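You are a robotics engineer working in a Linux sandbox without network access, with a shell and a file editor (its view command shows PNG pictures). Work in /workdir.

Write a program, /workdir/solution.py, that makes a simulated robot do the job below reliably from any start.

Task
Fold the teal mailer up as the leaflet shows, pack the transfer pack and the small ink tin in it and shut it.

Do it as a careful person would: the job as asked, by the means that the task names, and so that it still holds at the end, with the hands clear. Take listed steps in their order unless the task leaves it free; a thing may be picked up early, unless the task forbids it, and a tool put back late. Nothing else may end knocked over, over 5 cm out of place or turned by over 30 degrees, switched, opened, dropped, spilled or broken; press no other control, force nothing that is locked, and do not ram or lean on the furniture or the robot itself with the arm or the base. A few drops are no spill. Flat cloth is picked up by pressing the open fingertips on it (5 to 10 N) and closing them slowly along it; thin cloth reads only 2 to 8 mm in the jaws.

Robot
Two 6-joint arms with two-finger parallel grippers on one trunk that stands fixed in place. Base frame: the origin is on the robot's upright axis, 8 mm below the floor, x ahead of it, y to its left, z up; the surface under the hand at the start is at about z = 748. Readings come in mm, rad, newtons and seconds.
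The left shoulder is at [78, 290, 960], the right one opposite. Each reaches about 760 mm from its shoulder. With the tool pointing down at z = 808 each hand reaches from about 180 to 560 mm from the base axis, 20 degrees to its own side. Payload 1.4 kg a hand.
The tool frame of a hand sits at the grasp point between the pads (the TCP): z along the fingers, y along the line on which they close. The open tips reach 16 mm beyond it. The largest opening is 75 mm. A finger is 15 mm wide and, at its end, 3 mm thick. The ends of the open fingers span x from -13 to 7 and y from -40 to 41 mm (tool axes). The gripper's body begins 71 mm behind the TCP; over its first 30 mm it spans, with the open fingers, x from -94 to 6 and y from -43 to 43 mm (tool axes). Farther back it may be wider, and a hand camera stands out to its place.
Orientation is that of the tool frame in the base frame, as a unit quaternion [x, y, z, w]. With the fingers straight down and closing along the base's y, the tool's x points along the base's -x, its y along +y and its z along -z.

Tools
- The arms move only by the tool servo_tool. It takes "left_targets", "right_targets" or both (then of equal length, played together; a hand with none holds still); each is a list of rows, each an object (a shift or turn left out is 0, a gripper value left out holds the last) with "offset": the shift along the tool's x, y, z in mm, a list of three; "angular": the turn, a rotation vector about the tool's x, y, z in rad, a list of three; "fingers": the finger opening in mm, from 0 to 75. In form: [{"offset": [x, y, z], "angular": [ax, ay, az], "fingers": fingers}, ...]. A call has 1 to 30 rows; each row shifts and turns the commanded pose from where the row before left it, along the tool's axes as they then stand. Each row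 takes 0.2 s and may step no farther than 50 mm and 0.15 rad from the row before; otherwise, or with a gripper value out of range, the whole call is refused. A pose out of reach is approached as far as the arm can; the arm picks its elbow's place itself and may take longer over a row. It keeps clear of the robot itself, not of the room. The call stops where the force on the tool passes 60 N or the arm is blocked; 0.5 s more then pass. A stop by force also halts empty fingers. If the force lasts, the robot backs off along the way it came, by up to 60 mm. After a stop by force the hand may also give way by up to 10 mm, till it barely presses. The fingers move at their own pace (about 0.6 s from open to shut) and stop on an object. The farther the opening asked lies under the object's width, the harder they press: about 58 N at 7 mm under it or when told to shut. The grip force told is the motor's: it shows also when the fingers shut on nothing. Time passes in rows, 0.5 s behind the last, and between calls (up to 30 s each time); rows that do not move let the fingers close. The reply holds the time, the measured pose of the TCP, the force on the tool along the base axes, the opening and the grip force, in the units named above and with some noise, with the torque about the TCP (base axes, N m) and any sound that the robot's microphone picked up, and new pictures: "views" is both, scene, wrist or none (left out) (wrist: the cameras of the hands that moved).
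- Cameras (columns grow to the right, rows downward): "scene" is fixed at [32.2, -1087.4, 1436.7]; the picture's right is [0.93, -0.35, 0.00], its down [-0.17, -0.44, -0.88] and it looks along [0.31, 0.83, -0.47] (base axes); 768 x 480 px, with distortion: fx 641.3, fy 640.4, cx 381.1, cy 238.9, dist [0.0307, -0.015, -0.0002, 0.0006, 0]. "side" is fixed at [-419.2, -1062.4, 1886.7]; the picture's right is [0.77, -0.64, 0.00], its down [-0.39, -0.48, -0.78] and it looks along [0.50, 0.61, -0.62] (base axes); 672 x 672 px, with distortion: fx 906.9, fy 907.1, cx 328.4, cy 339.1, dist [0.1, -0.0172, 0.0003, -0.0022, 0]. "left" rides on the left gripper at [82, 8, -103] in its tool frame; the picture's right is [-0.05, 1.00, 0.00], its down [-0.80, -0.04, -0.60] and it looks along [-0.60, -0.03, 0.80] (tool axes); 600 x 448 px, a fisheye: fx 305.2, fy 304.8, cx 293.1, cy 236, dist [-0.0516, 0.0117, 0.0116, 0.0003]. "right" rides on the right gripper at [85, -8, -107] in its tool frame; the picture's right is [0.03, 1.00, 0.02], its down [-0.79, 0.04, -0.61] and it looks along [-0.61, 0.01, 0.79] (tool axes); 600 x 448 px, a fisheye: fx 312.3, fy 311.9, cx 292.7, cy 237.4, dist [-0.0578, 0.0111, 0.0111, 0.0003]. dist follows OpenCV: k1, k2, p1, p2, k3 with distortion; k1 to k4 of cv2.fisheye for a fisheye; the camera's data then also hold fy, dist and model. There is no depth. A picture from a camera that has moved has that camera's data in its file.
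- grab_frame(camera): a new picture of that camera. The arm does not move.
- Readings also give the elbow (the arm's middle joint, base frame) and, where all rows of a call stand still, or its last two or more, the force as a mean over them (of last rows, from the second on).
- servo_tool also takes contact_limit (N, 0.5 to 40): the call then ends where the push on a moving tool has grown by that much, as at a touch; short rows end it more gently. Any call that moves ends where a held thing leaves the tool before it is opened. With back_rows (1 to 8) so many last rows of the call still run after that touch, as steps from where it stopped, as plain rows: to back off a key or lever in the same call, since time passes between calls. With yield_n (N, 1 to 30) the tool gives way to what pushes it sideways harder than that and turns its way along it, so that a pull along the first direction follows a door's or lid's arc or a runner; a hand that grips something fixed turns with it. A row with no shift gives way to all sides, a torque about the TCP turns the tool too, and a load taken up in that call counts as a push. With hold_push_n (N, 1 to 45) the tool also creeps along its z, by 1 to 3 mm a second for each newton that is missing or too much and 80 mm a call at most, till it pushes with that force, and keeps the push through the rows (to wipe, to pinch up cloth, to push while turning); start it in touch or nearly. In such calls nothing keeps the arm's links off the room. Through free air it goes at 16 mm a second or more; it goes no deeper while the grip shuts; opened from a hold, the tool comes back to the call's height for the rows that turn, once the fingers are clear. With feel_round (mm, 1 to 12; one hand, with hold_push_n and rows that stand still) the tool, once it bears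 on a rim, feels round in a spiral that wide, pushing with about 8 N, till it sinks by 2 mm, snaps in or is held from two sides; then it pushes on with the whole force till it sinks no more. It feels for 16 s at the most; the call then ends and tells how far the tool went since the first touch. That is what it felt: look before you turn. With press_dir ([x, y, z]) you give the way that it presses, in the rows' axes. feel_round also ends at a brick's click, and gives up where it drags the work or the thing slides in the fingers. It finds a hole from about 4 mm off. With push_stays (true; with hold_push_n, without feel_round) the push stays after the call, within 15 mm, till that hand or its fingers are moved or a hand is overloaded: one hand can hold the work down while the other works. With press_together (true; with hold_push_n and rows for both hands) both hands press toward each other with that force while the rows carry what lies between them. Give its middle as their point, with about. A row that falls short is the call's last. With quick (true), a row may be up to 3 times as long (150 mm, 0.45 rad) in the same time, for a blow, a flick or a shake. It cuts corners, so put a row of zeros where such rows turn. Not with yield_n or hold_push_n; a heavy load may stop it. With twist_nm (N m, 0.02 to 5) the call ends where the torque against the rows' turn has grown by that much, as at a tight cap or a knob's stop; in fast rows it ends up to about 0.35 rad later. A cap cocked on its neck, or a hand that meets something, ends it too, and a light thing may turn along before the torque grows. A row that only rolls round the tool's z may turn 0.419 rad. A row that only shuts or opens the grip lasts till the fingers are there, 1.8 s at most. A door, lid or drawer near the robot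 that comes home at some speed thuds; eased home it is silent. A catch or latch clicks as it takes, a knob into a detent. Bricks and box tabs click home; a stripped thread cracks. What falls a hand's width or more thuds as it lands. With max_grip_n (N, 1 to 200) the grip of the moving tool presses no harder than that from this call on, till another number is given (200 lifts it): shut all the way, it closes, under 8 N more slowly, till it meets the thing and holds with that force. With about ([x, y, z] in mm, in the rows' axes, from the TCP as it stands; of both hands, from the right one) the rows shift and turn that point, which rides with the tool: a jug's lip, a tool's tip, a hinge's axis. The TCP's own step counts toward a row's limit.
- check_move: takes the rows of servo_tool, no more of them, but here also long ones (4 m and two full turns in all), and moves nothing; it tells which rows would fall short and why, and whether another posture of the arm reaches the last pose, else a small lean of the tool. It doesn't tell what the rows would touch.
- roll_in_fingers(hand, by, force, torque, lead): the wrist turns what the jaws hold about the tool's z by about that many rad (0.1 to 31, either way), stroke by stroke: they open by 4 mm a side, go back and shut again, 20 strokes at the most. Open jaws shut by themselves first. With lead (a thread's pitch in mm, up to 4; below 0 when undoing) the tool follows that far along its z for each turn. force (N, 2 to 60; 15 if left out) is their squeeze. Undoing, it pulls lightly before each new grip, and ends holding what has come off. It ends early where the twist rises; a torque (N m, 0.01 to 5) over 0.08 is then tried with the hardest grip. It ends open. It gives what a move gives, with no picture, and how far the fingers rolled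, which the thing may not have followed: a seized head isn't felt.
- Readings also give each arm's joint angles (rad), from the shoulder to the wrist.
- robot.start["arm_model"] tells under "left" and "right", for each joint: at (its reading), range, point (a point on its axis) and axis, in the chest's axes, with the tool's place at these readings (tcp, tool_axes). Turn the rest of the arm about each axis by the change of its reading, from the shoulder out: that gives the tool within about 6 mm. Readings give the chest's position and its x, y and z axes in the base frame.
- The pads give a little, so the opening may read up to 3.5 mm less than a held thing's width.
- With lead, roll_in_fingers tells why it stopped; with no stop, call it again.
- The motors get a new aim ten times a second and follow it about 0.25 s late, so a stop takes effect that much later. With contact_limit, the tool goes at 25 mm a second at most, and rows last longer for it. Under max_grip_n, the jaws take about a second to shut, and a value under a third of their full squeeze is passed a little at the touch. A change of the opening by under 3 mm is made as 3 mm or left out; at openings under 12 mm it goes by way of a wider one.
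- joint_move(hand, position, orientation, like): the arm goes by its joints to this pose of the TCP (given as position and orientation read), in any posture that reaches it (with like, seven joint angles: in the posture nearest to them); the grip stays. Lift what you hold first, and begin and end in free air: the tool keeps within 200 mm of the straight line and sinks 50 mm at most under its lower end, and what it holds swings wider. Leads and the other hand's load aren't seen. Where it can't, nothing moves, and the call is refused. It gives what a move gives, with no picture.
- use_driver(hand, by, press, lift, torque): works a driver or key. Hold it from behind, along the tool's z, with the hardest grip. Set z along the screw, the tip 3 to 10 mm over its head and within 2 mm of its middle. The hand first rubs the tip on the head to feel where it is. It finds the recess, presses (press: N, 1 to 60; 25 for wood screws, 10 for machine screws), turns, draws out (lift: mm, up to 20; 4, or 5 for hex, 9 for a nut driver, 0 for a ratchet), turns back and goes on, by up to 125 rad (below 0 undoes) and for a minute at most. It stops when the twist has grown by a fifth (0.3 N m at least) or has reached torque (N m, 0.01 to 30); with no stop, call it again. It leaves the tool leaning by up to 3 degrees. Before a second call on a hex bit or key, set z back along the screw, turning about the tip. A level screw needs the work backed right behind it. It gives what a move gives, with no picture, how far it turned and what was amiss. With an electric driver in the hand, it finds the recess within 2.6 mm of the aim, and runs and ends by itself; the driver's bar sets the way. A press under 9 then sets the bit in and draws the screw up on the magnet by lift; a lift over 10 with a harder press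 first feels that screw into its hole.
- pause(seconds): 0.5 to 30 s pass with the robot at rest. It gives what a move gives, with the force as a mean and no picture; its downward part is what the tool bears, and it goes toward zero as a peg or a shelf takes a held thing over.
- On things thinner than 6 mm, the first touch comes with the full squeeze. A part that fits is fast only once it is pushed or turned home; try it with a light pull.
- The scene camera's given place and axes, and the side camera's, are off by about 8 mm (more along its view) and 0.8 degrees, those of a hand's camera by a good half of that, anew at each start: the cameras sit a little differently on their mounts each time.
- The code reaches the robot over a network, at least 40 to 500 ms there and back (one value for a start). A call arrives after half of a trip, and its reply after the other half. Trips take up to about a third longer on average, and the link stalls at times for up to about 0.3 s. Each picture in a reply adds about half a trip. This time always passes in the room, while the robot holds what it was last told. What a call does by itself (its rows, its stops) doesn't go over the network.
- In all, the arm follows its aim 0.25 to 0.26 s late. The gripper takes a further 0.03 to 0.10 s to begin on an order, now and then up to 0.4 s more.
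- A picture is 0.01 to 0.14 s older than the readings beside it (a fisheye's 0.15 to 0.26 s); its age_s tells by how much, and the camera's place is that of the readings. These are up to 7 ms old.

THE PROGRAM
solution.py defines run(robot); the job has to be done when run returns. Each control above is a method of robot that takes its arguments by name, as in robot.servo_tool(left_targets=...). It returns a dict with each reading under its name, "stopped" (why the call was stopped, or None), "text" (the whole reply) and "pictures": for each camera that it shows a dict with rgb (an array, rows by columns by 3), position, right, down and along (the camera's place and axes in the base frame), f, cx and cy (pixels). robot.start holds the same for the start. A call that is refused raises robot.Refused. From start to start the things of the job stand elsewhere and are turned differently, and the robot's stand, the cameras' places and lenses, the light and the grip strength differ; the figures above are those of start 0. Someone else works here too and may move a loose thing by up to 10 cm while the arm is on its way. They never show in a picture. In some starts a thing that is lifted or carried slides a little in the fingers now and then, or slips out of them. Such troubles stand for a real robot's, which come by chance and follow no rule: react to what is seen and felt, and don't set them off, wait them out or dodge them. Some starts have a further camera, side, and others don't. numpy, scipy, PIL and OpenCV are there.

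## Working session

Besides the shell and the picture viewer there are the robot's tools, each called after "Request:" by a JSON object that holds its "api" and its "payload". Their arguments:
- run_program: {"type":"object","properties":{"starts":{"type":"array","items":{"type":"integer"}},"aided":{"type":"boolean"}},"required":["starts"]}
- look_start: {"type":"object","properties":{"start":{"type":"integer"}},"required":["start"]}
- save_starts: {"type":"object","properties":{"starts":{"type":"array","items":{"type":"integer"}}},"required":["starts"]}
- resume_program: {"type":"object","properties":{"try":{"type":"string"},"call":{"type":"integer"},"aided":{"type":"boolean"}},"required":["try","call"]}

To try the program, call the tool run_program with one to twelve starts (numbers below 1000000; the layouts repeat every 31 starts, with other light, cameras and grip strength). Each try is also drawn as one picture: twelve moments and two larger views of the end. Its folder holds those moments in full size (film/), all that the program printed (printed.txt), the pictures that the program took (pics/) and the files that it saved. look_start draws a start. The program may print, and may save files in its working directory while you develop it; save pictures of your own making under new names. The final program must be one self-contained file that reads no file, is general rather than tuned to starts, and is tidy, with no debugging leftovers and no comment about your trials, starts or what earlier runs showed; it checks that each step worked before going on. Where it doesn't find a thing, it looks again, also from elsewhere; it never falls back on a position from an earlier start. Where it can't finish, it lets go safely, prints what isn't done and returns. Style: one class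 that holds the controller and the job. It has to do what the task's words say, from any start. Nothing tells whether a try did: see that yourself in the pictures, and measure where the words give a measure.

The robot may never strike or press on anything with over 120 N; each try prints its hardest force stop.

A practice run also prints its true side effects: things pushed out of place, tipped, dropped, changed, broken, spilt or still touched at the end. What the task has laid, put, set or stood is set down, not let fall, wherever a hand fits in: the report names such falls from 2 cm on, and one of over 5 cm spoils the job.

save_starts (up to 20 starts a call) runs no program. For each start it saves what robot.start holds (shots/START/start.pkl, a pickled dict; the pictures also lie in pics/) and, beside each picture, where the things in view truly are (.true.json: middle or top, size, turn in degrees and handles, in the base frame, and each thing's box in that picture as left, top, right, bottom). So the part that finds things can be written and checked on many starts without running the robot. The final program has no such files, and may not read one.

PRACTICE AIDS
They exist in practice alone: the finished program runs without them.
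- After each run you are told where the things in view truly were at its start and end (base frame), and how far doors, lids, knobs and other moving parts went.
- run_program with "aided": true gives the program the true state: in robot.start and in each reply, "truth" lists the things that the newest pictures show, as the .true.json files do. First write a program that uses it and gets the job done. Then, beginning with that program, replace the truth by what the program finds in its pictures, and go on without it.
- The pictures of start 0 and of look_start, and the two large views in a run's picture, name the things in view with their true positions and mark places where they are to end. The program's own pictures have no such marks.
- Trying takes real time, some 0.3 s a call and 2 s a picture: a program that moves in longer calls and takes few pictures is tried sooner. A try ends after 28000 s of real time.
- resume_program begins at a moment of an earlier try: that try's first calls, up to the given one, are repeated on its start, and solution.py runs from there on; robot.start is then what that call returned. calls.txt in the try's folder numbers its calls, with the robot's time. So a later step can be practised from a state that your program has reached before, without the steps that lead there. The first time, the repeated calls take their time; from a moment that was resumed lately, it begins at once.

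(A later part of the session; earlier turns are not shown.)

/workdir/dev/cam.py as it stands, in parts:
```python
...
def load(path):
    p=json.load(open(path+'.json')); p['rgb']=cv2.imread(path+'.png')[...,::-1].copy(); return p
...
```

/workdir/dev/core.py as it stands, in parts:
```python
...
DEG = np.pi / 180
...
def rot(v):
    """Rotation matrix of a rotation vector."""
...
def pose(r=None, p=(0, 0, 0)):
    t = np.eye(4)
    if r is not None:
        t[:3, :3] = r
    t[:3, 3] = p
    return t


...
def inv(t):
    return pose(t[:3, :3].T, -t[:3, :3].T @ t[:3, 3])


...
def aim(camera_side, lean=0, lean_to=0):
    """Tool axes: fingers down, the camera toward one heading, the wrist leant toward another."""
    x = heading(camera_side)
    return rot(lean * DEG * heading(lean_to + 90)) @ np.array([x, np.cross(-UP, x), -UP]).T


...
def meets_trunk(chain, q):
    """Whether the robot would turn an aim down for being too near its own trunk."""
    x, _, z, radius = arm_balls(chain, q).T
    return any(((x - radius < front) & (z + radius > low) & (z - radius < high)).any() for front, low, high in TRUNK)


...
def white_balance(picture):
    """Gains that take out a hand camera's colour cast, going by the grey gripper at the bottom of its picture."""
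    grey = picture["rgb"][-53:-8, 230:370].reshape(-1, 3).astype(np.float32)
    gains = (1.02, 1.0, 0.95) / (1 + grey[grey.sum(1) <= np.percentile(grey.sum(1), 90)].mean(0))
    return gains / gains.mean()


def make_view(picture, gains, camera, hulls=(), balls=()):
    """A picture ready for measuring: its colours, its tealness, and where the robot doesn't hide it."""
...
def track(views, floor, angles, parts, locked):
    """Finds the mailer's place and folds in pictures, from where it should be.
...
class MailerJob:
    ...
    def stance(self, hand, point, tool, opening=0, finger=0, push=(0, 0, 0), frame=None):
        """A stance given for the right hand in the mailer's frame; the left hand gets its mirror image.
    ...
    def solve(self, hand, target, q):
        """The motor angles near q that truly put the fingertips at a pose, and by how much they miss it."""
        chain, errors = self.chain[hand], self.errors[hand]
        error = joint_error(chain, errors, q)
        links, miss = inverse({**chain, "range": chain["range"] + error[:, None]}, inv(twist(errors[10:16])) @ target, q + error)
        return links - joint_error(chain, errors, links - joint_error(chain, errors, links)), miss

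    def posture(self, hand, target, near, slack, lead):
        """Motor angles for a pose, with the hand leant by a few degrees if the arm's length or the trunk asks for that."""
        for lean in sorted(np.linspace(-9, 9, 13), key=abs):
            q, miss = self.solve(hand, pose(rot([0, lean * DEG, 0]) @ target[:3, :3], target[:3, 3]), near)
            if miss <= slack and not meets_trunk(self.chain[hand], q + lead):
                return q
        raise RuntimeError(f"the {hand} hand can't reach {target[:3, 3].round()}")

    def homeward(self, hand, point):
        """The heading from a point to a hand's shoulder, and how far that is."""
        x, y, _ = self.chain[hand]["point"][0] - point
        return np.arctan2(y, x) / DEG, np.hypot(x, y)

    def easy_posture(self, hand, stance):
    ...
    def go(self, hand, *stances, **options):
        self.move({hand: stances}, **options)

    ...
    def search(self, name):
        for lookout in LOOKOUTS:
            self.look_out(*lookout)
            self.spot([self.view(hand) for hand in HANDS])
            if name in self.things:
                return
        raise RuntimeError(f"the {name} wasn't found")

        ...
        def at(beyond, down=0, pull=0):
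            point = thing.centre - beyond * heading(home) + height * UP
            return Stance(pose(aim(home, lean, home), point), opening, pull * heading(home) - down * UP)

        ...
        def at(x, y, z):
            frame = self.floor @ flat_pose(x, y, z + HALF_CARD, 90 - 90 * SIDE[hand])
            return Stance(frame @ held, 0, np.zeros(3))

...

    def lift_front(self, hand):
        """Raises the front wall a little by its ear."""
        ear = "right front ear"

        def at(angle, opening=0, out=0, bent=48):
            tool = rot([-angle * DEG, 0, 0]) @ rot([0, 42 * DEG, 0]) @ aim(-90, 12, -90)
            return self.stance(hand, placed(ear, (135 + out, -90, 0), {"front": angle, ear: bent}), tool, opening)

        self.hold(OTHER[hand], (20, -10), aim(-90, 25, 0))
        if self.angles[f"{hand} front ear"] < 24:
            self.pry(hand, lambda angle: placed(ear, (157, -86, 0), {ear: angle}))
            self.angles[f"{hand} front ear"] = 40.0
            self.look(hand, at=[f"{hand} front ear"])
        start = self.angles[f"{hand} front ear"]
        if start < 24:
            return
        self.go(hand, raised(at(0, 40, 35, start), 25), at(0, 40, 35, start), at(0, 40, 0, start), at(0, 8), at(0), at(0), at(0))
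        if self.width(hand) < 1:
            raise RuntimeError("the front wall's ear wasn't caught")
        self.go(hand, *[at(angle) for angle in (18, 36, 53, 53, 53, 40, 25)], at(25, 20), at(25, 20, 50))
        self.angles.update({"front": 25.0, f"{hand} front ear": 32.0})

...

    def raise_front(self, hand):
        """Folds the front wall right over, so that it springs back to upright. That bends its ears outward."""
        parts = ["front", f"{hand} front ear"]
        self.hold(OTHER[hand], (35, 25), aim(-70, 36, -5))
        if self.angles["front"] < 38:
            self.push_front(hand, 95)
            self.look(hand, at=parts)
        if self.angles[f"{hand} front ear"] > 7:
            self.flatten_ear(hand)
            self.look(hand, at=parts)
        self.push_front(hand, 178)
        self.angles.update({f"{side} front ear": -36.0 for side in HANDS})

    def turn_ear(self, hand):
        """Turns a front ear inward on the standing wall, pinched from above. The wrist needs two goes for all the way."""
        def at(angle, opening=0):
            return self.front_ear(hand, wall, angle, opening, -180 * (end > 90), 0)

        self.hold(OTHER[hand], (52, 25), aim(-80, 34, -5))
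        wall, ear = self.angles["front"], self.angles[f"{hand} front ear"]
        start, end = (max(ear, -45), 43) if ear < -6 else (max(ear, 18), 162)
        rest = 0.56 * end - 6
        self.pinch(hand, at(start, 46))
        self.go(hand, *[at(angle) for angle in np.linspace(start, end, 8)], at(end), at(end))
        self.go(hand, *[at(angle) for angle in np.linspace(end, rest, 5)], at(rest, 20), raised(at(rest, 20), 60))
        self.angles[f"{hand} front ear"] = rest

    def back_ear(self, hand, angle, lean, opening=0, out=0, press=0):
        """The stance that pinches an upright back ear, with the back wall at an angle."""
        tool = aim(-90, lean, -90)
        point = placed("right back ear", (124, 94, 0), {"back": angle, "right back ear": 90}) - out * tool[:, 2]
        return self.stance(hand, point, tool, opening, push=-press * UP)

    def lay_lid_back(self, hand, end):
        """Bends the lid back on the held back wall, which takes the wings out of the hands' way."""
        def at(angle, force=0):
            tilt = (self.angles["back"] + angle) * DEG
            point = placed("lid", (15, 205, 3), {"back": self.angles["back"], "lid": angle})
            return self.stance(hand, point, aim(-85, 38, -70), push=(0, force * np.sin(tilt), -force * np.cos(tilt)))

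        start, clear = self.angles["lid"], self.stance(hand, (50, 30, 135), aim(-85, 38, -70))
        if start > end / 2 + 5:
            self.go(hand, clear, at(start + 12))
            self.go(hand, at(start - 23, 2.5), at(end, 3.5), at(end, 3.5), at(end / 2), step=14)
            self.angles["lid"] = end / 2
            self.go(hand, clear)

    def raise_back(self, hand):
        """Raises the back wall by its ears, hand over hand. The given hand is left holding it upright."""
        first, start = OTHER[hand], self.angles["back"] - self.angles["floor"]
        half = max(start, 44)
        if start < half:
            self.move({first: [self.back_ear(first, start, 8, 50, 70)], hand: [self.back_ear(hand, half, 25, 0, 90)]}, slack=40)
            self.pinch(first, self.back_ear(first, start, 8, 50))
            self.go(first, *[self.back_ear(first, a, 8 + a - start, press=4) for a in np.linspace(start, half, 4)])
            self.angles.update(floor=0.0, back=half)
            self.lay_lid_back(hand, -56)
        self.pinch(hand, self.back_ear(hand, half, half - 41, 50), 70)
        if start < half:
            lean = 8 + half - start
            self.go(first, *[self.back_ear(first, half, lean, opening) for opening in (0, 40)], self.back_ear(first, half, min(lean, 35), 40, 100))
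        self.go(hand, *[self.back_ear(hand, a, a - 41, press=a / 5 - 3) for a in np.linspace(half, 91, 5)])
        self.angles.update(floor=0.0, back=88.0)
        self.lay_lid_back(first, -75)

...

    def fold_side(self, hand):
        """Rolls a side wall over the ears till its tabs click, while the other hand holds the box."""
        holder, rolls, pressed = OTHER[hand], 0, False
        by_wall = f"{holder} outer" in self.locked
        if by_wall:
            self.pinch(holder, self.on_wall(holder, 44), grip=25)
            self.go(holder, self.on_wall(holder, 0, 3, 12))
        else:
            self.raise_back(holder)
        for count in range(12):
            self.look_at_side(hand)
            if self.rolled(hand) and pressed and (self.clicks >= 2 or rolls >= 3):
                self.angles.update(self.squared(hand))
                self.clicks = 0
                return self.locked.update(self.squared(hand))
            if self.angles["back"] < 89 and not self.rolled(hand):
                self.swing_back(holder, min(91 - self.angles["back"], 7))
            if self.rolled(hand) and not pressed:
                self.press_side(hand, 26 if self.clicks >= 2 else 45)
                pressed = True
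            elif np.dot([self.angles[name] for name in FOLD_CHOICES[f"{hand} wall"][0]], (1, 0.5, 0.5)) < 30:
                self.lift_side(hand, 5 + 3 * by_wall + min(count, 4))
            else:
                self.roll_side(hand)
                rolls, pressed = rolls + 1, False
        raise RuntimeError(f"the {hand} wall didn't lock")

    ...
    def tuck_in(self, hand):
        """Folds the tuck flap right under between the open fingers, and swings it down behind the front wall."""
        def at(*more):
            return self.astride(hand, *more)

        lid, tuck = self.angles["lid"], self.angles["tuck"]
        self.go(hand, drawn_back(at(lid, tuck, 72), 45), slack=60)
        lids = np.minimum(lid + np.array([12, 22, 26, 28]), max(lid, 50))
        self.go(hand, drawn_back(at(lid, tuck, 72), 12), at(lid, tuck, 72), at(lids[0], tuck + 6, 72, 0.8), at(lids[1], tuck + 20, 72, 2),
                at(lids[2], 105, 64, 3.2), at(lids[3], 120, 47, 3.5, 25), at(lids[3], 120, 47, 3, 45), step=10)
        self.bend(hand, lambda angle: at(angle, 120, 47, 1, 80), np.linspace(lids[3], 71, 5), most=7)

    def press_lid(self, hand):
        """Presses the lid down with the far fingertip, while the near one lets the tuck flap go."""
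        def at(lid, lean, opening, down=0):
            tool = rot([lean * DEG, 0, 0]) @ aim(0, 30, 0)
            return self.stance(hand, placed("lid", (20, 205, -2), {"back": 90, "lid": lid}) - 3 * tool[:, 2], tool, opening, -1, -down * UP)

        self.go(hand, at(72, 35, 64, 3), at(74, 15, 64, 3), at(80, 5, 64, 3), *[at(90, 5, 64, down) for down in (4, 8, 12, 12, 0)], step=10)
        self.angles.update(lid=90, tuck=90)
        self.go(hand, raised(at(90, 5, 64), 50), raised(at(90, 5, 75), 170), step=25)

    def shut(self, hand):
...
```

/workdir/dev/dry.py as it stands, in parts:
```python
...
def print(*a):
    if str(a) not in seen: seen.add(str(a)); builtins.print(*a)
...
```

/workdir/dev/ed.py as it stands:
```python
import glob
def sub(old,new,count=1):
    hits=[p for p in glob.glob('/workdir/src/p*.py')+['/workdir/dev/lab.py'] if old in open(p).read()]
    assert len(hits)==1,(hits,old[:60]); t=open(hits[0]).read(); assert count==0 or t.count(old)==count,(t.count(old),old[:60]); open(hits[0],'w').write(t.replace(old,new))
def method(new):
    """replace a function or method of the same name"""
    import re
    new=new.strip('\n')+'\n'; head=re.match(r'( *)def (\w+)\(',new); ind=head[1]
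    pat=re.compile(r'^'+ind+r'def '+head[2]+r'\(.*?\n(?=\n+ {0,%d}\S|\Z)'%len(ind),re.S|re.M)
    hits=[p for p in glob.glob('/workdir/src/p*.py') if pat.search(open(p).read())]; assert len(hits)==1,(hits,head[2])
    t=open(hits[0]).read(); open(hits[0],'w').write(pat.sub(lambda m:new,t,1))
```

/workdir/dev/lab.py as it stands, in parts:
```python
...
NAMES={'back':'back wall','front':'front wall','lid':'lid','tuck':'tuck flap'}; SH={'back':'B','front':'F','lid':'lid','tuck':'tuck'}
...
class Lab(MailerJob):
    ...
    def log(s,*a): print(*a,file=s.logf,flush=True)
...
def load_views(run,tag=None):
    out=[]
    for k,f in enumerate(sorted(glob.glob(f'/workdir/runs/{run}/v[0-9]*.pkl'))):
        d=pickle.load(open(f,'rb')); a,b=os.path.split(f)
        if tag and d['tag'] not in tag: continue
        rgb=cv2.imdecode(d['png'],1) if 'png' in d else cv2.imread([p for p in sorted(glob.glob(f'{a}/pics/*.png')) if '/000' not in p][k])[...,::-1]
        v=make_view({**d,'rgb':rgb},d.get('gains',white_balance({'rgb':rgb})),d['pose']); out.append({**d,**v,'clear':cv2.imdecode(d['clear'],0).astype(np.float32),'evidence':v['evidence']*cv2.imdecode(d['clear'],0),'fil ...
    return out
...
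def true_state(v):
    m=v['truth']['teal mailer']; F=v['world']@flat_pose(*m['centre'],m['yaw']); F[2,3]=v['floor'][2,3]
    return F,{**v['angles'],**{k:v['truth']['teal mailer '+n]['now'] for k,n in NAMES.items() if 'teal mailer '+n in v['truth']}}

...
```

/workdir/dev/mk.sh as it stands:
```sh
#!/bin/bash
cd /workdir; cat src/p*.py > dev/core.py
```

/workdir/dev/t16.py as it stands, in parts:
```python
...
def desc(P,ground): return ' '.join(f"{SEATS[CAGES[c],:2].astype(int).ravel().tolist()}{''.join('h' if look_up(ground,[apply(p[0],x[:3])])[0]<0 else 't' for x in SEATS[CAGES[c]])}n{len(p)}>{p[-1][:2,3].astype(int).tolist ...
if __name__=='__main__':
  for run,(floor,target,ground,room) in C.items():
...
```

Request:
{"api": "resume_program", "payload": {"try": "127_start10", "call": 563, "aided": true}}

```text
start 10: the program ran to its end; ended at 1167 s after 48 calls; force stops 0; side effects: none; picture: runs/129_start10/film.png
truly, at the start (base frame, mm): teal mailer middle [499.0, 16.0, 746.0], turned 21.0 degrees; transfer pack middle [363.0, 369.0, 753.0], turned 120.0 degrees; teal mailer inside top [498.0, 20.0, 748.0], turned 21.0 degrees; small ink tin middle [436.0, -328.0, 754.0], turned -145.0 degrees; teal mailer left inner wall middle [309.0, -57.0, 746.0], turned to 0.0 degrees (shut 90.0, open 0.0); teal mailer left wall top middle [341.0, -45.0, 746.0], turned to 0.0 degrees (shut 90.0, open 0.0); teal mailer left outer wall middle [373.0, -32.0, 746.0], turned to 0.0 degrees (shut 90.0, open 0.0); teal mailer left front ear middle [413.0, -115.0, 746.0], turned to -0.0 degrees (shut 90.0, open 0.0); teal mailer left back ear middle [347.0, 56.0, 746.0], turned to 0.0 degrees (shut 90.0, open 0.0); teal mailer front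 wall middle [532.0, -71.0, 746.0], turned to 0.0 degrees (shut 90.0, open 0.0); teal mailer left lid wing middle [325.0, 148.0, 746.0], turned to 0.0 degrees (shut 90.0, open 0.0); teal mailer back wall middle [466.0, 103.0, 746.0], turned to -0.0 degrees (shut 90.0, open 0.0); teal mailer tuck flap middle [402.0, 270.0, 746.0], turned to -0.0 degrees (shut 90.0, open 0.0); teal mailer lid middle [433.0, 188.0, 746.0], turned to -0.0 degrees (shut 90.0, open 0.0); teal mailer right front ear middle [651.0, -24.0, 746.0], turned to -0.0 degrees (shut 90.0, open 0.0); teal mailer right outer wall middle [625.0, 64.0, 746.0], turned to 0.0 degrees (shut 90.0, open 0.0)
truly, at the end (base frame, mm): teal mailer middle [396.0, -18.0, 746.0], turned -98.0 degrees; transfer pack middle [398.0, 13.0, 756.0], turned 82.0 degrees; teal mailer inside top [400.0, -18.0, 748.0], turned -98.0 degrees; small ink tin middle [388.0, -72.0, 757.0], turned -59.0 degrees; teal mailer right wall top middle [383.0, -117.0, 810.0], turned to 86.8 degrees (shut 90.0, open 0.0); teal mailer right lid wing middle [385.0, -109.0, 784.0], turned to 89.6 degrees (shut 90.0, open 0.0); teal mailer right outer wall middle [383.0, -120.0, 778.0], turned to 89.6 degrees (shut 90.0, open 0.0); teal mailer right inner wall middle [384.0, -113.0, 779.0], turned to 92.5 degrees (shut 90.0, open 0.0); teal mailer lid middle [397.0, -18.0, 807.0], turned to 91.3 degrees (shut 90.0, open 0.0); teal mailer back wall middle [457.0, -26.0, 778.0], turned to 90.9 degrees (shut 90.0, open 0.0); teal mailer tuck flap middle [338.0, -10.0, 777.0], turned to 88.2 degrees (shut 90.0, open 0.0); teal mailer front wall middle [335.0, -10.0, 778.0], turned to 89.3 degrees (shut 90.0, open 0.0); teal mailer left wall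 top middle [409.0, 82.0, 810.0], turned to 87.2 degrees (shut 90.0, open 0.0); teal mailer left lid wing middle [409.0, 74.0, 784.0], turned to 89.1 degrees (shut 90.0, open 0.0); teal mailer left inner wall middle [409.0, 78.0, 779.0], turned to 92.1 degrees (shut 90.0, open 0.0); teal mailer left outer wall middle [410.0, 85.0, 778.0], turned to 89.6 degrees (shut 90.0, open 0.0)
truly, parts that move: teal mailer left inner wall turns from 90 (shut) to 0 (open) degrees: 0 at the start, 0 to 92.1 on the way, 92.1 at the end; teal mailer left wall top turns from 90 (shut) to 0 (open) degrees: 0 at the start, 0 to 87.2 on the way, 87.2 at the end; teal mailer left outer wall turns from 90 (shut) to 0 (open) degrees: 0 at the start, 0 to 89.6 on the way, 89.6 at the end; teal mailer left front ear turns from 90 (shut) to 0 (open) degrees: -0 at the start, -0 to 89.5 on the way, 89.5 at the end; teal mailer left back ear turns from 90 (shut) to 0 (open) degrees: 0 at the start, 0 to 89.5 on the way, 89.5 at the end; teal mailer front wall turns from 90 (shut) to 0 (open) degrees: 0 at the start, 0 to 90.2 on the way, 89.3 at the end; teal mailer left lid wing turns from 90 (shut) to 0 (open) degrees: 0 at the start, 0 to 89.1 on the way, 89.1 at the end; teal mailer back wall turns from 90 (shut) to 0 (open) degrees: -0 at the start, -0 to 91.2 on the way, 90.9 at the end
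```

```bash
cd /workdir; ./L | tail -n +9
```

```text
8 withdraw | | box[2 4 0] yaw-1 l[24 27 197] e[-1 -1 0] f[1 -1 4] w2 g59 r[91 -33 155] e[-1 2 2] f[-1 3 -2] w23
9 steady | | box[2 4 0] yaw-1 l[24 28 197] e[-1 -1 1] f[1 0 1] w2 g59 r[122 -10 66] e[1 0 -1] f[1 1 2] w23
10 steady | | box[1 4 0] l[24 28 197] e[-1 0 1] f[1 -1 2] w2 g59 r[102 -11 51] e[3 -1 -4] f[3 0 12] w22 g10
11 crease_tuck | lid=4 tuck=66 | box[0 5 0] yaw-1 l[27 38 189] e[2 0 1] f[1 -1 0] w2 g60 r[101 -11 52] e[2 -1 -4] f[0 1 11] w22 g7
12 crease_tuck | tuck=63 | box[0 5 0] yaw-1 l[27 -14 254] e[2 -1 2] f[-1 1 -3] w30 r[101 -11 52] e[2 -1 -4] f[1 1 12] w22 g7
13 look | | box[0 5 0] yaw-1 l[150 -21 174] e[0 -1 -1] f[2 -4 0] r[101 -11 52] e[2 -1 -4] f[1 1 12] w22 g7
shut 591 Rbe=90 Rfe=90 | box[0 3] ERR tuck+6 
14 shut | | box[0 2 0] l[130 -19 237] e[0 1 2] f[-1 2 -2] w60 r[102 -13 52] e[2 -1 -4] f[1 1 13] w22 g8
15 tuck_in | | box[0 2 0] l[49 53 239] e[0 0 0] f[2 -5 -4] w72 r[102 -13 52] e[2 -1 -4] f[0 1 12] w22 g7
16 tuck_in | lid=35 tuck=107 | box[1 5 0] yaw-2 l[25 -4 135] e[3 -6 0] f[-1 3 3] w47 r[102 -13 52] e[2 -1 -4] f[0 1 12] w22 g6
17 braced | lid=45 | box[1 5 0] yaw-2 l[25 -18 121] e[2 -8 -1] f[-1 3 3] w48 g1 r[102 -13 52] e[2 -1 -4] f[0 0 12] w22 g7
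18 braced | lid=56 | box[1 5 0] yaw-2 l[26 -28 103] e[3 -8 -6] f[-1 0 2] w47 g2 r[102 -13 52] e[2 -1 -4] f[-1 0 12] w22 g6
19 braced | lid=68 tuck=105 | box[0 5 0] yaw-2 l[28 -33 85] e[5 -7 -9] f[0 2 2] w47 g2 r[101 -15 52] e[2 -3 -4] f[-1 1 12] w22 g6
20 braced | lid=72 | box[5 13 0] yaw-8 l[27 -26 80] e[5 5 2] f[3 -3 9] w46 r[102 -16 52] e[2 -4 -4] f[0 2 11] w22 g6
21 let_go | | box[5 15 0] yaw-8 l[28 -24 80] e[5 6 2] f[1 -2 7] w46 r[124 -17 118] e[1 2 -1] f[-1 0 -3] w21
22 press_lid | lid=91 tuck=88 | box[7 -18 0] yaw-6 l[21 -51 67] e[-1 0 2] f[1 -1 -1] w64 r[123 -17 118] e[1 2 -1] f[0 1 -2] w21
23 press_lid | | box[7 -18 0] yaw-6 l[22 -57 236] e[0 -1 1] f[1 -2 -3] w73 r[123 -17 118] e[1 2 -1] f[0 0 -2] w21
```

View /workdir/v/m.png

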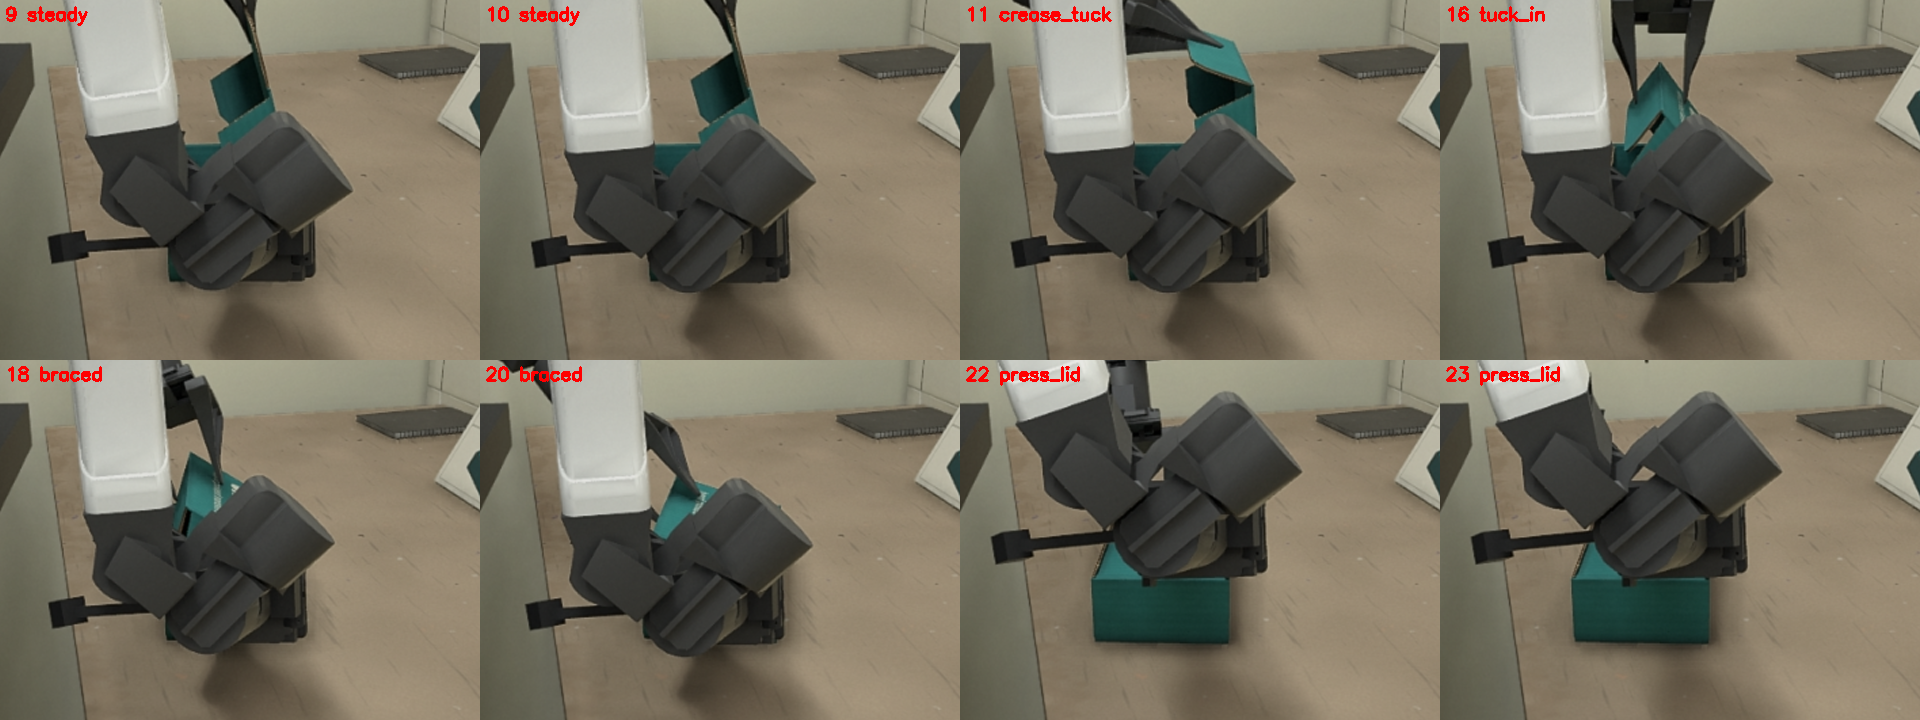

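```bash
cd /workdir; cat > solution.py <<'E'
import sys; sys.path.insert(0,'/workdir/dev')
from lab import *
@guarded
def run(robot):
    c=min(('127_start13/c512','127_start14/c550','127_start10/c328'),key=lambda n:abs(pickle.load(open(f'/workdir/runs/{n}.pkl','rb'))['reply']['clock']-robot.start['clock']))
    s=Lab(robot,c); s.auto=('scene',)
    if '328' in c: s.show='all'; s.raise_back('left')
    else: s.shut('left')
E
python3 dev/dry.py 2>&1 | grep -v "card\|SHELF\|arms 2"
```

```text
dry done
```

Request:
{"api": "resume_program", "payload": {"try": "127_start13", "call": 512, "aided": true}}

```text
start 13: the program ran to its end; ended at 1102 s after 50 calls; force stops 0; side effects: none; picture: runs/130_start13/film.png
truly, at the start (base frame, mm): teal mailer middle [373.0, -79.0, 739.0], turned -34.0 degrees; transfer pack middle [305.0, 381.0, 746.0], turned 100.0 degrees; teal mailer inside top [375.0, -75.0, 741.0], turned -34.0 degrees; small ink tin middle [504.0, -355.0, 747.0], turned 101.0 degrees; teal mailer front wall middle [321.0, -156.0, 739.0], turned to 0.0 degrees (shut 90.0, open 0.0); teal mailer left front ear middle [216.0, -85.0, 739.0], turned to -0.0 degrees (shut 90.0, open 0.0); teal mailer left outer wall middle [260.0, -4.0, 739.0], turned to 0.0 degrees (shut 90.0, open 0.0); teal mailer right front ear middle [428.0, -226.0, 739.0], turned to -0.0 degrees (shut 90.0, open 0.0); teal mailer left wall top middle [231.0, 15.0, 739.0], turned to 0.0 degrees (shut 90.0, open 0.0); teal mailer right outer wall middle [485.0, -153.0, 739.0], turned to 0.0 degrees (shut 90.0, open 0.0); teal mailer back wall middle [424.0, -1.0, 739.0], turned to -0.0 degrees (shut 90.0, open 0.0); teal mailer left inner wall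 middle [202.0, 34.0, 739.0], turned to 0.0 degrees (shut 90.0, open 0.0); teal mailer right wall top middle [514.0, -173.0, 739.0], turned to 0.0 degrees (shut 90.0, open 0.0); teal mailer left back ear middle [317.0, 68.0, 739.0], turned to 0.0 degrees (shut 90.0, open 0.0); teal mailer right back ear middle [529.0, -73.0, 739.0], turned to 0.0 degrees (shut 90.0, open 0.0); teal mailer right inner wall middle [543.0, -192.0, 739.0], turned to 0.0 degrees (shut 90.0, open 0.0)
truly, at the end (base frame, mm): teal mailer middle [441.0, -1.0, 739.0], turned -86.0 degrees; transfer pack middle [438.0, 28.0, 749.0], turned -87.0 degrees; teal mailer inside top [445.0, -1.0, 741.0], turned -86.0 degrees; small ink tin middle [446.0, -57.0, 750.0], turned -157.0 degrees; teal mailer right lid wing middle [450.0, -93.0, 832.0], turned to 89.0 degrees (shut 90.0, open 0.0); teal mailer right wall top middle [449.0, -101.0, 803.0], turned to 88.7 degrees (shut 90.0, open 0.0); teal mailer right outer wall middle [449.0, -105.0, 771.0], turned to 89.6 degrees (shut 90.0, open 0.0); teal mailer right front ear middle [415.0, -104.0, 770.0], turned to 89.5 degrees (shut 90.0, open 0.0); teal mailer right inner wall middle [448.0, -98.0, 772.0], turned to 90.7 degrees (shut 90.0, open 0.0); teal mailer tuck flap middle [395.0, -5.0, 882.0], turned to 67.0 degrees (shut 90.0, open 0.0); teal mailer right back ear middle [482.0, -99.0, 769.0], turned to 89.6 degrees (shut 90.0, open 0.0); teal mailer lid middle [461.0, 0.0, 847.0], turned to 40.8 degrees (shut 90.0, open 0.0); teal mailer front wall middle [380.0, -6.0, 771.0], turned to 90.2 degrees (shut 90.0, open 0.0); teal mailer left lid wing middle [436.0, 89.0, 832.0], turned to 93.7 degrees (shut 90.0, open 0.0); teal mailer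 back wall middle [502.0, 3.0, 771.0], turned to 91.2 degrees (shut 90.0, open 0.0); teal mailer left wall top middle [433.0, 98.0, 803.0], turned to 88.3 degrees (shut 90.0, open 0.0)
truly, parts that move: teal mailer front wall turns from 90 (shut) to 0 (open) degrees: 0 at the start, 0 to 159.7 on the way, 90.2 at the end; teal mailer left front ear turns from 90 (shut) to 0 (open) degrees: -0 at the start, -73.1 to 161.7 on the way, 89.5 at the end; teal mailer left outer wall turns from 90 (shut) to 0 (open) degrees: 0 at the start, 0 to 90.4 on the way, 89.6 at the end; teal mailer right front ear turns from 90 (shut) to 0 (open) degrees: -0 at the start, -73.1 to 161.1 on the way, 89.5 at the end; teal mailer left wall top turns from 90 (shut) to 0 (open) degrees: 0 at the start, 0 to 98.4 on the way, 88.3 at the end; teal mailer right outer wall turns from 90 (shut) to 0 (open) degrees: 0 at the start, 0 to 90.4 on the way, 89.6 at the end; teal mailer back wall turns from 90 (shut) to 0 (open) degrees: -0 at the start, -0.1 to 91.2 on the way, 91.2 at the end; teal mailer left inner wall turns from 90 (shut) to 0 (open) degrees: 0 at the start, 0 to 112.7 on the way, 91 at the end
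```

Request:
{"api": "resume_program", "payload": {"try": "127_start10", "call": 328, "aided": true}}

```text
start 10: the program ran to its end; ended at 667 s after 28 calls; force stops 0; side effects: order box left back ear is still touched; picture: runs/131_start10/film.png
truly, at the start (base frame, mm): teal mailer middle [499.0, 16.0, 746.0], turned 21.0 degrees; transfer pack middle [363.0, 369.0, 753.0], turned 120.0 degrees; teal mailer inside top [498.0, 20.0, 748.0], turned 21.0 degrees; small ink tin middle [436.0, -328.0, 754.0], turned -145.0 degrees; teal mailer left inner wall middle [309.0, -57.0, 746.0], turned to 0.0 degrees (shut 90.0, open 0.0); teal mailer left wall top middle [341.0, -45.0, 746.0], turned to 0.0 degrees (shut 90.0, open 0.0); teal mailer left outer wall middle [373.0, -32.0, 746.0], turned to 0.0 degrees (shut 90.0, open 0.0); teal mailer left front ear middle [413.0, -115.0, 746.0], turned to -0.0 degrees (shut 90.0, open 0.0); teal mailer left back ear middle [347.0, 56.0, 746.0], turned to 0.0 degrees (shut 90.0, open 0.0); teal mailer front wall middle [532.0, -71.0, 746.0], turned to 0.0 degrees (shut 90.0, open 0.0); teal mailer left lid wing middle [325.0, 148.0, 746.0], turned to 0.0 degrees (shut 90.0, open 0.0); teal mailer back wall middle [466.0, 103.0, 746.0], turned to -0.0 degrees (shut 90.0, open 0.0); teal mailer tuck flap middle [402.0, 270.0, 746.0], turned to -0.0 degrees (shut 90.0, open 0.0); teal mailer lid middle [433.0, 188.0, 746.0], turned to -0.0 degrees (shut 90.0, open 0.0); teal mailer right front ear middle [651.0, -24.0, 746.0], turned to -0.0 degrees (shut 90.0, open 0.0); teal mailer right outer wall middle [625.0, 64.0, 746.0], turned to 0.0 degrees (shut 90.0, open 0.0)
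truly, at the end (base frame, mm): teal mailer middle [422.0, -8.0, 746.0], turned -83.0 degrees; transfer pack middle [345.0, 398.0, 753.0], turned -159.0 degrees; teal mailer inside top [426.0, -8.0, 748.0], turned -83.0 degrees; small ink tin middle [436.0, -328.0, 754.0], turned -145.0 degrees; teal mailer left back ear middle [444.0, 96.0, 776.0], turned to 87.8 degrees (shut 90.0, open 0.0); teal mailer left front ear middle [375.0, 89.0, 777.0], turned to 85.6 degrees (shut 90.0, open 0.0); teal mailer left outer wall middle [406.0, 126.0, 746.0], turned to 0.0 degrees (shut 90.0, open 0.0); teal mailer right lid wing middle [513.0, -88.0, 871.0], turned to 94.5 degrees (shut 90.0, open 0.0); teal mailer left wall top middle [402.0, 160.0, 746.0], turned to 0.0 degrees (shut 90.0, open 0.0); teal mailer left lid wing middle [491.0, 90.0, 871.0], turned to 95.4 degrees (shut 90.0, open 0.0); teal mailer lid middle [519.0, 3.0, 856.0], turned to -39.9 degrees (shut 90.0, open 0.0); teal mailer back wall middle [483.0, -1.0, 778.0], turned to 91.2 degrees (shut 90.0, open 0.0); teal mailer left inner wall middle [398.0, 194.0, 746.0], turned to -0.0 degrees (shut 90.0, open 0.0); teal mailer right back ear middle [468.0, -104.0, 776.0], turned to 88.7 degrees (shut 90.0, open 0.0); teal mailer front wall middle [360.0, -16.0, 778.0], turned to 87.9 degrees (shut 90.0, open 0.0); teal mailer right front ear middle [400.0, -114.0, 777.0], turned to 85.5 degrees (shut 90.0, open 0.0)
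truly, parts that move: teal mailer left inner wall turns from 90 (shut) to 0 (open) degrees: 0 at the start, -0.1 to 0 on the way, -0 at the end; teal mailer left wall top turns from 90 (shut) to 0 (open) degrees: 0 at the start, 0 to 0.1 on the way, 0 at the end; teal mailer left outer wall turns from 90 (shut) to 0 (open) degrees: 0 at the start, 0 to 0.6 on the way, 0 at the end; teal mailer left front ear turns from 90 (shut) to 0 (open) degrees: -0 at the start, -78.9 to 161.3 on the way, 85.6 at the end; teal mailer left back ear turns from 90 (shut) to 0 (open) degrees: 0 at the start, 0 to 172 on the way, 87.8 at the end; teal mailer front wall turns from 90 (shut) to 0 (open) degrees: 0 at the start, 0 to 161.8 on the way, 87.9 at the end; teal mailer left lid wing turns from 90 (shut) to 0 (open) degrees: 0 at the start, 0 to 172 on the way, 95.4 at the end; teal mailer back wall turns from 90 (shut) to 0 (open) degrees: -0 at the start, -0 to 91.2 on the way, 91.2 at the end
```

```bash
cd /workdir; ./L 2 | tail -n +10
```

```text
9 steady | | box[1 3 0] l[25 28 196] e[0 0 0] f[1 0 1] w2 g55 r[121 -8 65] e[0 2 -1] f[2 1 1] w23
10 steady | | box[1 3 0] l[25 28 196] e[0 0 0] f[2 1 2] w2 g55 r[101 -9 50] e[2 1 -6] f[3 2 12] w22 g6
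11 crease_tuck | lid=3 tuck=66 Lw=94 | box[0 4 0] l[27 39 190] e[2 1 1] f[1 -1 0] w2 g54 r[101 -10 50] e[1 0 -5] f[2 1 11] w22 g6
12 crease_tuck | tuck=64 | box[0 4 0] l[27 -12 254] e[2 2 2] f[0 0 -3] w30 r[101 -10 50] e[1 0 -5] f[2 1 13] w22 g5
13 look | | box[0 3 0] l[150 -20 174] e[0 0 -1] f[2 -4 -2] r[101 -10 50] e[1 0 -5] f[2 1 13] w22 g5
shut 540 | box[2 1] 
14 shut | | box[2 1 0] l[129 -18 237] e[-1 2 2] f[-1 0 -1] w60 r[102 -10 50] e[1 0 -5] f[2 2 13] w22 g5
15 tuck_in | | box[2 1 0] l[49 56 245] e[0 0 1] f[3 -4 -2] w72 r[102 -11 50] e[1 0 -5] f[1 3 12] w22 g5
16 tuck_in | lid=29 tuck=120 | box[2 1 0] l[24 0 134] e[1 -2 0] f[0 2 3] w47 g1 r[102 -11 50] e[1 0 -5] f[2 1 13] w22 g5
17 braced | lid=39 | box[2 1 0] l[23 -13 122] e[1 -3 -1] f[-1 4 4] w47 g2 r[103 -10 50] e[2 0 -5] f[1 2 12] w22 g6
18 braced | lid=50 | box[2 1 0] l[24 -22 107] e[1 -3 -2] f[-1 1 4] w47 g3 r[103 -11 50] e[2 0 -5] f[0 2 12] w22 g6
19 braced | lid=63 tuck=118 | box[2 1 0] l[25 -29 89] e[3 -3 -5] f[0 0 3] w47 g2 r[103 -11 50] e[2 0 -5] f[0 2 12] w22 g5
20 braced | lid=72 | box[2 1 0] l[25 -31 74] e[3 -1 -4] f[2 -3 7] w47 r[103 -11 50] e[2 0 -5] f[0 4 12] w22 g6
21 let_go | | box[2 2 0] l[25 -30 74] e[3 0 -3] f[2 -2 5] w47 r[124 -16 117] e[1 2 -1] f[-1 -1 -2] w21
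22 press_lid | lid=62 tuck=104 | box[6 1 0] yaw1 l[14 -28 90] e[-7 23 25] f[4 -1 5] w64 g4 r[124 -16 117] e[1 2 -2] f[-1 1 -2] w21
 KEY stopped in row 3 (left hand) the held thing left the tool; the commanded pose is now the measured one
23 press_lid | lid=41 tuck=67 | box[5 0 0] yaw1 l[23 -58 234] e[2 -1 -1] f[0 0 -1] w72 r[123 -17 118] e[0 1 -1] f[1 2 -2] w21
24 press_lid | | box[5 0 0] yaw1 l[23 -58 234] e[2 -1 -1] f[0 0 -1] w72 r[123 -17 118] e[0 1 -1] f[1 2 -2] w21
131_start10
1 raise_back | F=88 Lbe=95 Lfe=86 Rbe=95 Rfe=86 Rw=95 | box[1 3 0] l[100 31 122] e[0 1 0] f[0 0 2] r[107 59 70] e[7 -25 -24] f[3 -7 -1] w50
2 pinch | | box[1 3 0] l[100 31 122] e[0 1 0] f[0 1 1] r[103 72 68] e[4 -14 -16] f[-1 7 0] w50
3 pinch | Rbe=90 | box[-3 4 0] l[100 31 122] e[0 1 0] f[0 0 1] r[100 95 25] e[0 1 1] f[1 -5 2] w2 g59
4 raise_back | B=44 Lw=95 | box[-2 -2 0] yaw-1 l[100 31 122] e[0 1 0] f[0 1 1] r[98 66 40] e[-1 -2 0] f[-1 1 3] w2 g59
5 lay_lid_back | | box[-1 -1 0] yaw-1 l[13 149 114] e[-2 0 2] f[4 -6 0] r[99 66 39] e[-1 -2 -1] f[0 1 3] w2 g59
6 lay_lid_back | lid=-29 | box[-1 -1 0] yaw-2 l[15 184 69] e[0 1 0] f[1 -1 -1] r[99 66 40] e[-1 -2 0] f[0 1 3] w2 g59
7 lay_lid_back | | box[-1 -1 0] yaw-2 l[51 28 135] e[1 -2 0] f[-2 3 0] r[99 66 40] e[-1 -2 0] f[0 1 4] w2 g59
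8 pinch | | box[-1 -1 0] yaw-2 l[99 64 110] e[-1 0 0] f[4 -7 -1] w50 r[99 66 40] e[-1 -2 0] f[0 1 2] w2 g59
9 pinch | Lbe=90 | box[-1 -1 0] yaw-2 l[101 68 41] e[1 0 1] f[1 -4 1] w2 g59 r[99 66 40] e[-1 -2 0] f[-1 2 3] w2 g59
10 raise_back | | box[-1 -4 1] yaw-1 l[101 65 42] e[2 -3 1] f[2 -4 1] w2 g60 r[101 10 122] e[1 -1 0] f[1 -2 -1] w40
11 raise_back | B=91 lid=-27 | box[-1 -1 0] yaw-1 l[102 31 28] e[2 -5 -4] f[-1 0 13] w2 g59 r[101 10 122] e[1 -1 0] f[1 0 -1] w40
12 lay_lid_back | | box[-1 -1 0] yaw-1 l[102 31 28] e[2 -5 -4] f[-2 0 12] w2 g59 r[16 85 141] e[1 -1 0] f[4 -5 -1]
13 lay_lid_back | lid=-42 Lbe=88 | box[2 4 0] yaw2 l[103 31 28] e[3 -5 -4] f[0 -1 12] w2 g59 r[12 112 124] e[-3 0 -3] f[-1 5 0]
14 lay_lid_back | lid=-40 | box[1 4 0] yaw2 l[103 31 28] e[3 -5 -4] f[0 -1 13] w2 g59 r[48 30 135] e[-2 0 0] f[-1 4 -1]
```

```bash
cd /workdir; python3 -c "
import cv2
im=cv2.imread('runs/131_start10/m.png'); import glob
f=sorted(glob.glob('runs/131_start10/pics/*scene.png')); print(len(f),f[:3])
import numpy as np
cv2.imwrite('v/a.png',np.hstack([cv2.imread(x) for x in f[-14:-12]]))"; grep -n "SHELF" -B3 -A3 dev/dry.py | cut -c1-260
```

```text
14 ['runs/131_start10/pics/377_scene.png', 'runs/131_start10/pics/379_scene.png', 'runs/131_start10/pics/381_scene.png']
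35-        if miss>slack: print('UNREACH',h,apply(inv(s.floor),x.pose[:3,3]),np.round(inverse(s.chain[h],x.pose,q)[0],2).tolist()); break
36-        q=q2; t,pp,ax=forward(s.chain[h],q); A=arm_balls(s.chain[h],q+np.cross(ax,t[:3,3]-pp)@x.push/STIFFNESS)
37-        sh=np.minimum(155-A[:,0]+A[:,3],842-A[:,2]+A[:,3])
38:        if sh.max()>0: s.warn=f'SHELF {BN[sh.argmax()]} {sh.max():.0f}'
39-        if (arm_balls(s.chain[h],q)@[0,0,1,-1]<s.floor[2,3]+5).any(): s.warn='TABLE'
40-        A0=arm_balls(s.chain[h],inverse(s.chain[h],x.pose,q)[0])
41-        for n,t in panel_poses(s.floor,s.angles).items():
```

View /workdir/v/a.png

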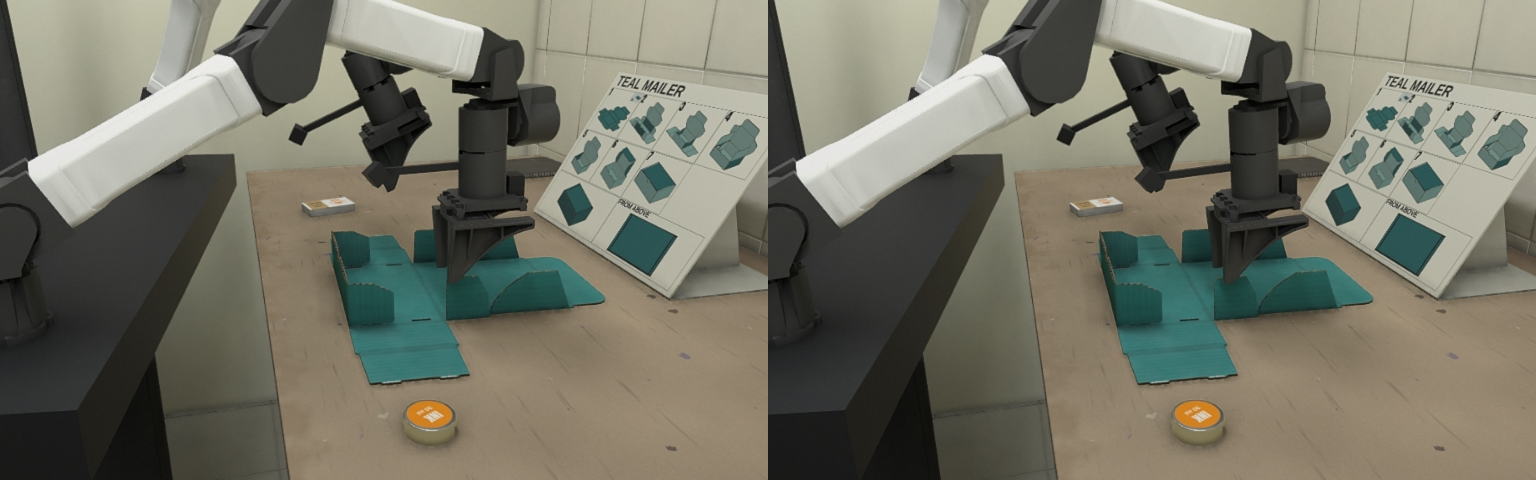

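```bash
cd /workdir; cat > /tmp/e.py <<'E'
import sys; sys.path.insert(0,'/workdir/dev')
from ed import *
method('''    def posture(self, hand, target, near, slack, lead):
        """Motor angles for a pose, with the hand leant by a few degrees if the arm's length or the trunk asks for that."""
        nearly = []
        for lean in sorted(np.linspace(-9, 9, 13), key=abs):
            q, miss = self.solve(hand, pose(rot([0, lean * DEG, 0]) @ target[:3, :3], target[:3, 3]), near)
            if miss <= slack and not meets_trunk(self.chain[hand], q + lead):
                if miss <= 5:
                    return q
                nearly.append((miss + abs(lean), q))
        if not nearly:
            raise RuntimeError(f"the {hand} hand can't reach {target[:3, 3].round()}")
        return min(nearly, key=lambda found: found[0])[1]
''')
sub('''        start, clear = self.angles["lid"], self.stance(hand, (50, 30, 135), aim(-85, 38, -70))
''','''        start, clear = self.angles["lid"], self.between_wings(hand)
''')
sub('''    def lay_lid_back(self, hand, end):''','''    def between_wings(self, hand):
        return self.stance(hand, (50, 30, 135), aim(-85, 38, -70))

    def lay_lid_back(self, hand, end):''')
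sub('''            self.go(first, *[self.back_ear(first, half, lean, opening) for opening in (0, 40)], self.back_ear(first, half, min(lean, 35), 40, 100))
''','''            self.go(first, *[self.back_ear(first, half, lean, opening) for opening in (0, 40)],
                    self.back_ear(first, half, min(lean, 35), 40, 100), self.between_wings(first))
''')
sub('''        self.go(hand, at(72, 35, 64, 3), at(74, 15, 64, 3), at(80, 5, 64, 3), *[at(90, 5, 64, down) for down in (4, 8, 12, 12, 0)], step=10)
''','''        self.go(hand, at(70, 30, 47, 5), at(72, 15, 52, 5), at(76, 8, 64, 5), at(82, 5, 64, 4),
                *[at(90, 5, 64, down) for down in (4, 8, 12, 12, 0)], step=10)
''')
sub('np.linspace(lids[3], 71, 5), most=7','np.linspace(lids[3], 69, 5), most=7')
E
python3 /tmp/e.py; cat > dev/bench.py <<'E'
import sys; sys.path.insert(0,'/workdir/dev')
import os; os.environ['OMP_NUM_THREADS']=os.environ['OPENBLAS_NUM_THREADS']='1'
from lab import *
import re,random,multiprocessing as mp
def cases():
    out=[]
    for d in sorted(glob.glob('/workdir/runs/1[0-9][0-9]_*')+glob.glob('/workdir/runs/2[0-9][0-9]_*')):
        step=None
        for l in open(d+'/log.txt') if os.path.exists(d+'/log.txt') else ():
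            if l.startswith('>>'): step=l.split()[1:]
            m=re.match(r'(\w+)( LOST)? (\d+) .*box\[',l)
            if not m or not step or m[1] in('tuck_in',): continue
            tag,call=m[1],int(m[3]); h=step[1] if len(step)>1 else ''
            P={'crease':[' '.join(step[1:])],'lift_front':['front','right front ear','left front ear'],'turn_ear':[h+' front ear'],'fold_side':['back','front',h+' wall'],'shut':['lid']}; P['raise_front']=P['lift_front']
            parts={'hold':[],'lift_front':['right front ear'],'raise_front':['front','right front ear'],'fold_side':[h+' wall']}.get(tag,P.get(step[0],[]))
            bad=bool(m[2]) or any(abs(int(x))>11 for x in re.findall(r'[a-zA-Z]([+-]\d+)',l.split('ERR')[1] if 'ERR' in l else '')) or bool(re.search(r' 0\.\d\d',l))
            out.append((d,call,tag,parts,bad))
    return out
def load(f):
    d=pickle.load(open(f,'rb')); rgb=cv2.imdecode(d['png'],1); c=cv2.imdecode(d['clear'],0)
    v=make_view({**d,'rgb':rgb},d.get('gains',white_balance({'rgb':rgb})),d['pose']); return {**d,**v,'clear':c.astype(np.float32),'evidence':v['evidence']*c,'file':f[14:-4]}
def one(c):
    d,call,tag,parts,bad=c; cv2.setNumThreads(1)
    V=[load(f) for k in range(call-3,call+1) for f in glob.glob(f'{d}/v{k:03d}_*.pkl')]; V=[v for v in V if np.allclose(v['floor'],V[-1]['floor'])]
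    st=pickle.load(open(f'{d}/c{call}.pkl','rb')); L=st.get('locked',set()); v=V[-1]; t=time.process_time()
    fit=track(V,v['floor'],v['angles'],parts,L); v['world']=st['world']; F,A=true_state(v); e=inv(fit['floor'])@F
    E={SH[k]:round(fit['angles'][k]-A[k]) for k,n in NAMES.items() if v['truth'].get('teal mailer '+n,{}).get('call',0)>=call-1 and abs(fit['angles'][k]-A[k])>9 and k not in L and k[-3:] not in('top','ner')}
    if np.linalg.norm(e[:2,3])>9: E['xy']=round(np.linalg.norm(e[:2,3]))
    return f"{d[14:].replace('_start','s')} {call} {tag}",E,round(fit['share'],2),time.process_time()-t
if __name__=='__main__':
    C=[c for c in cases() if c[4] or (c[1]*7+int(c[0][14:17]))%int(sys.argv[2])==0]
    R=mp.Pool(2).map(one,C,1); pickle.dump(R,open(f'/tmp/bench_{sys.argv[1]}.pkl','wb'))
    old={r[0]:r for r in pickle.load(open(f'/tmp/bench_{sys.argv[3]}.pkl','rb'))} if len(sys.argv)>3 else {}
    isbad=lambda r:bool(r[1]) or r[2]<.6; f=lambda r:' '.join(f'{k}{v:+d}' for k,v in r[1].items())+f' {r[2]}'
    for r in R:
        o=old.get(r[0])
        if (isbad(r) and not o) or (o and (set(o[1])!=set(r[1]) or isbad(o)!=isbad(r))): print(r[0],*([f(o),'->'] if o else []),f(r),end=' ; ')
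    print('\n',len(R),'cases',sum(map(isbad,R)),'bad; mean time',np.mean([r[3] for r in R]).round(1),'max',round(max(r[3] for r in R)))
E
cd /tmp; time python3 /workdir/dev/bench.py a 12
```

```text
117s7 129 hold Lw+13 0.99 ; 121s14 554 find_mailer lid+39 tuck+30 Lw-44 Rw-18 xy+36 0.35 ; 121s14 559 find_mailer lid+28 tuck+136 xy+62 0.38 ; 121s14 564 find_mailer lid+21 tuck+79 Lw-49 Rw-39 xy+99 0.45 ; 121s14 569 find_mailer tuck+66 xy+18 0.55 ; 121s6 218 find_mailer F+10 Rfe-12 0.94 ; 121s6 228 attempt F+10 Rfe-13 0.93 ; 121s6 233 hold Rfe-19 0.9 ; 121s6 257 hold F+10 Rfe-24 0.91 ; 121s6 273 hold Rfe-31 0.9 ; 121s6 308 attempt Rfe-11 0.9 ; 121s6 313 hold Rfe+38 xy+11 0.96 ; 121s6 322 attempt Lfe-9 Rfe+38 0.92 ; 121s6 327 hold Rfe+38 0.89 ; 121s6 336 attempt Lfe-88 Rfe+38 0.9 ; 121s6 341 hold Rfe+38 0.87 ; 127s10 348 fold_side Lo-13 Lw+18 Rw+30 xy+35 0.38 ; 127s10 358 find_mailer F+30 Lbe+21 Lw-9 Ro+46 0.7 ; 127s10 477 fold_side Lw-13 0.9 ; 127s10 588 find_mailer tuck+47 0.87 ; 127s14 203 attempt F+12 Rfe-12 0.88 ; 127s14 208 hold F+9 Rfe-12 0.86 ; 127s6 164 lift_front Rfe+25 0.93 ; 127s6 191 lift_front Rfe+24 0.94 ; 127s6 265 attempt F+33 Lfe-15 0.72 ; 127s6 270 hold F+33 Lfe-18 0.63 ; 
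 86 cases 26 bad; mean time 0.7 max 6
real	0m32.123s
user	1m1.311s
sys	0m0.417s
```

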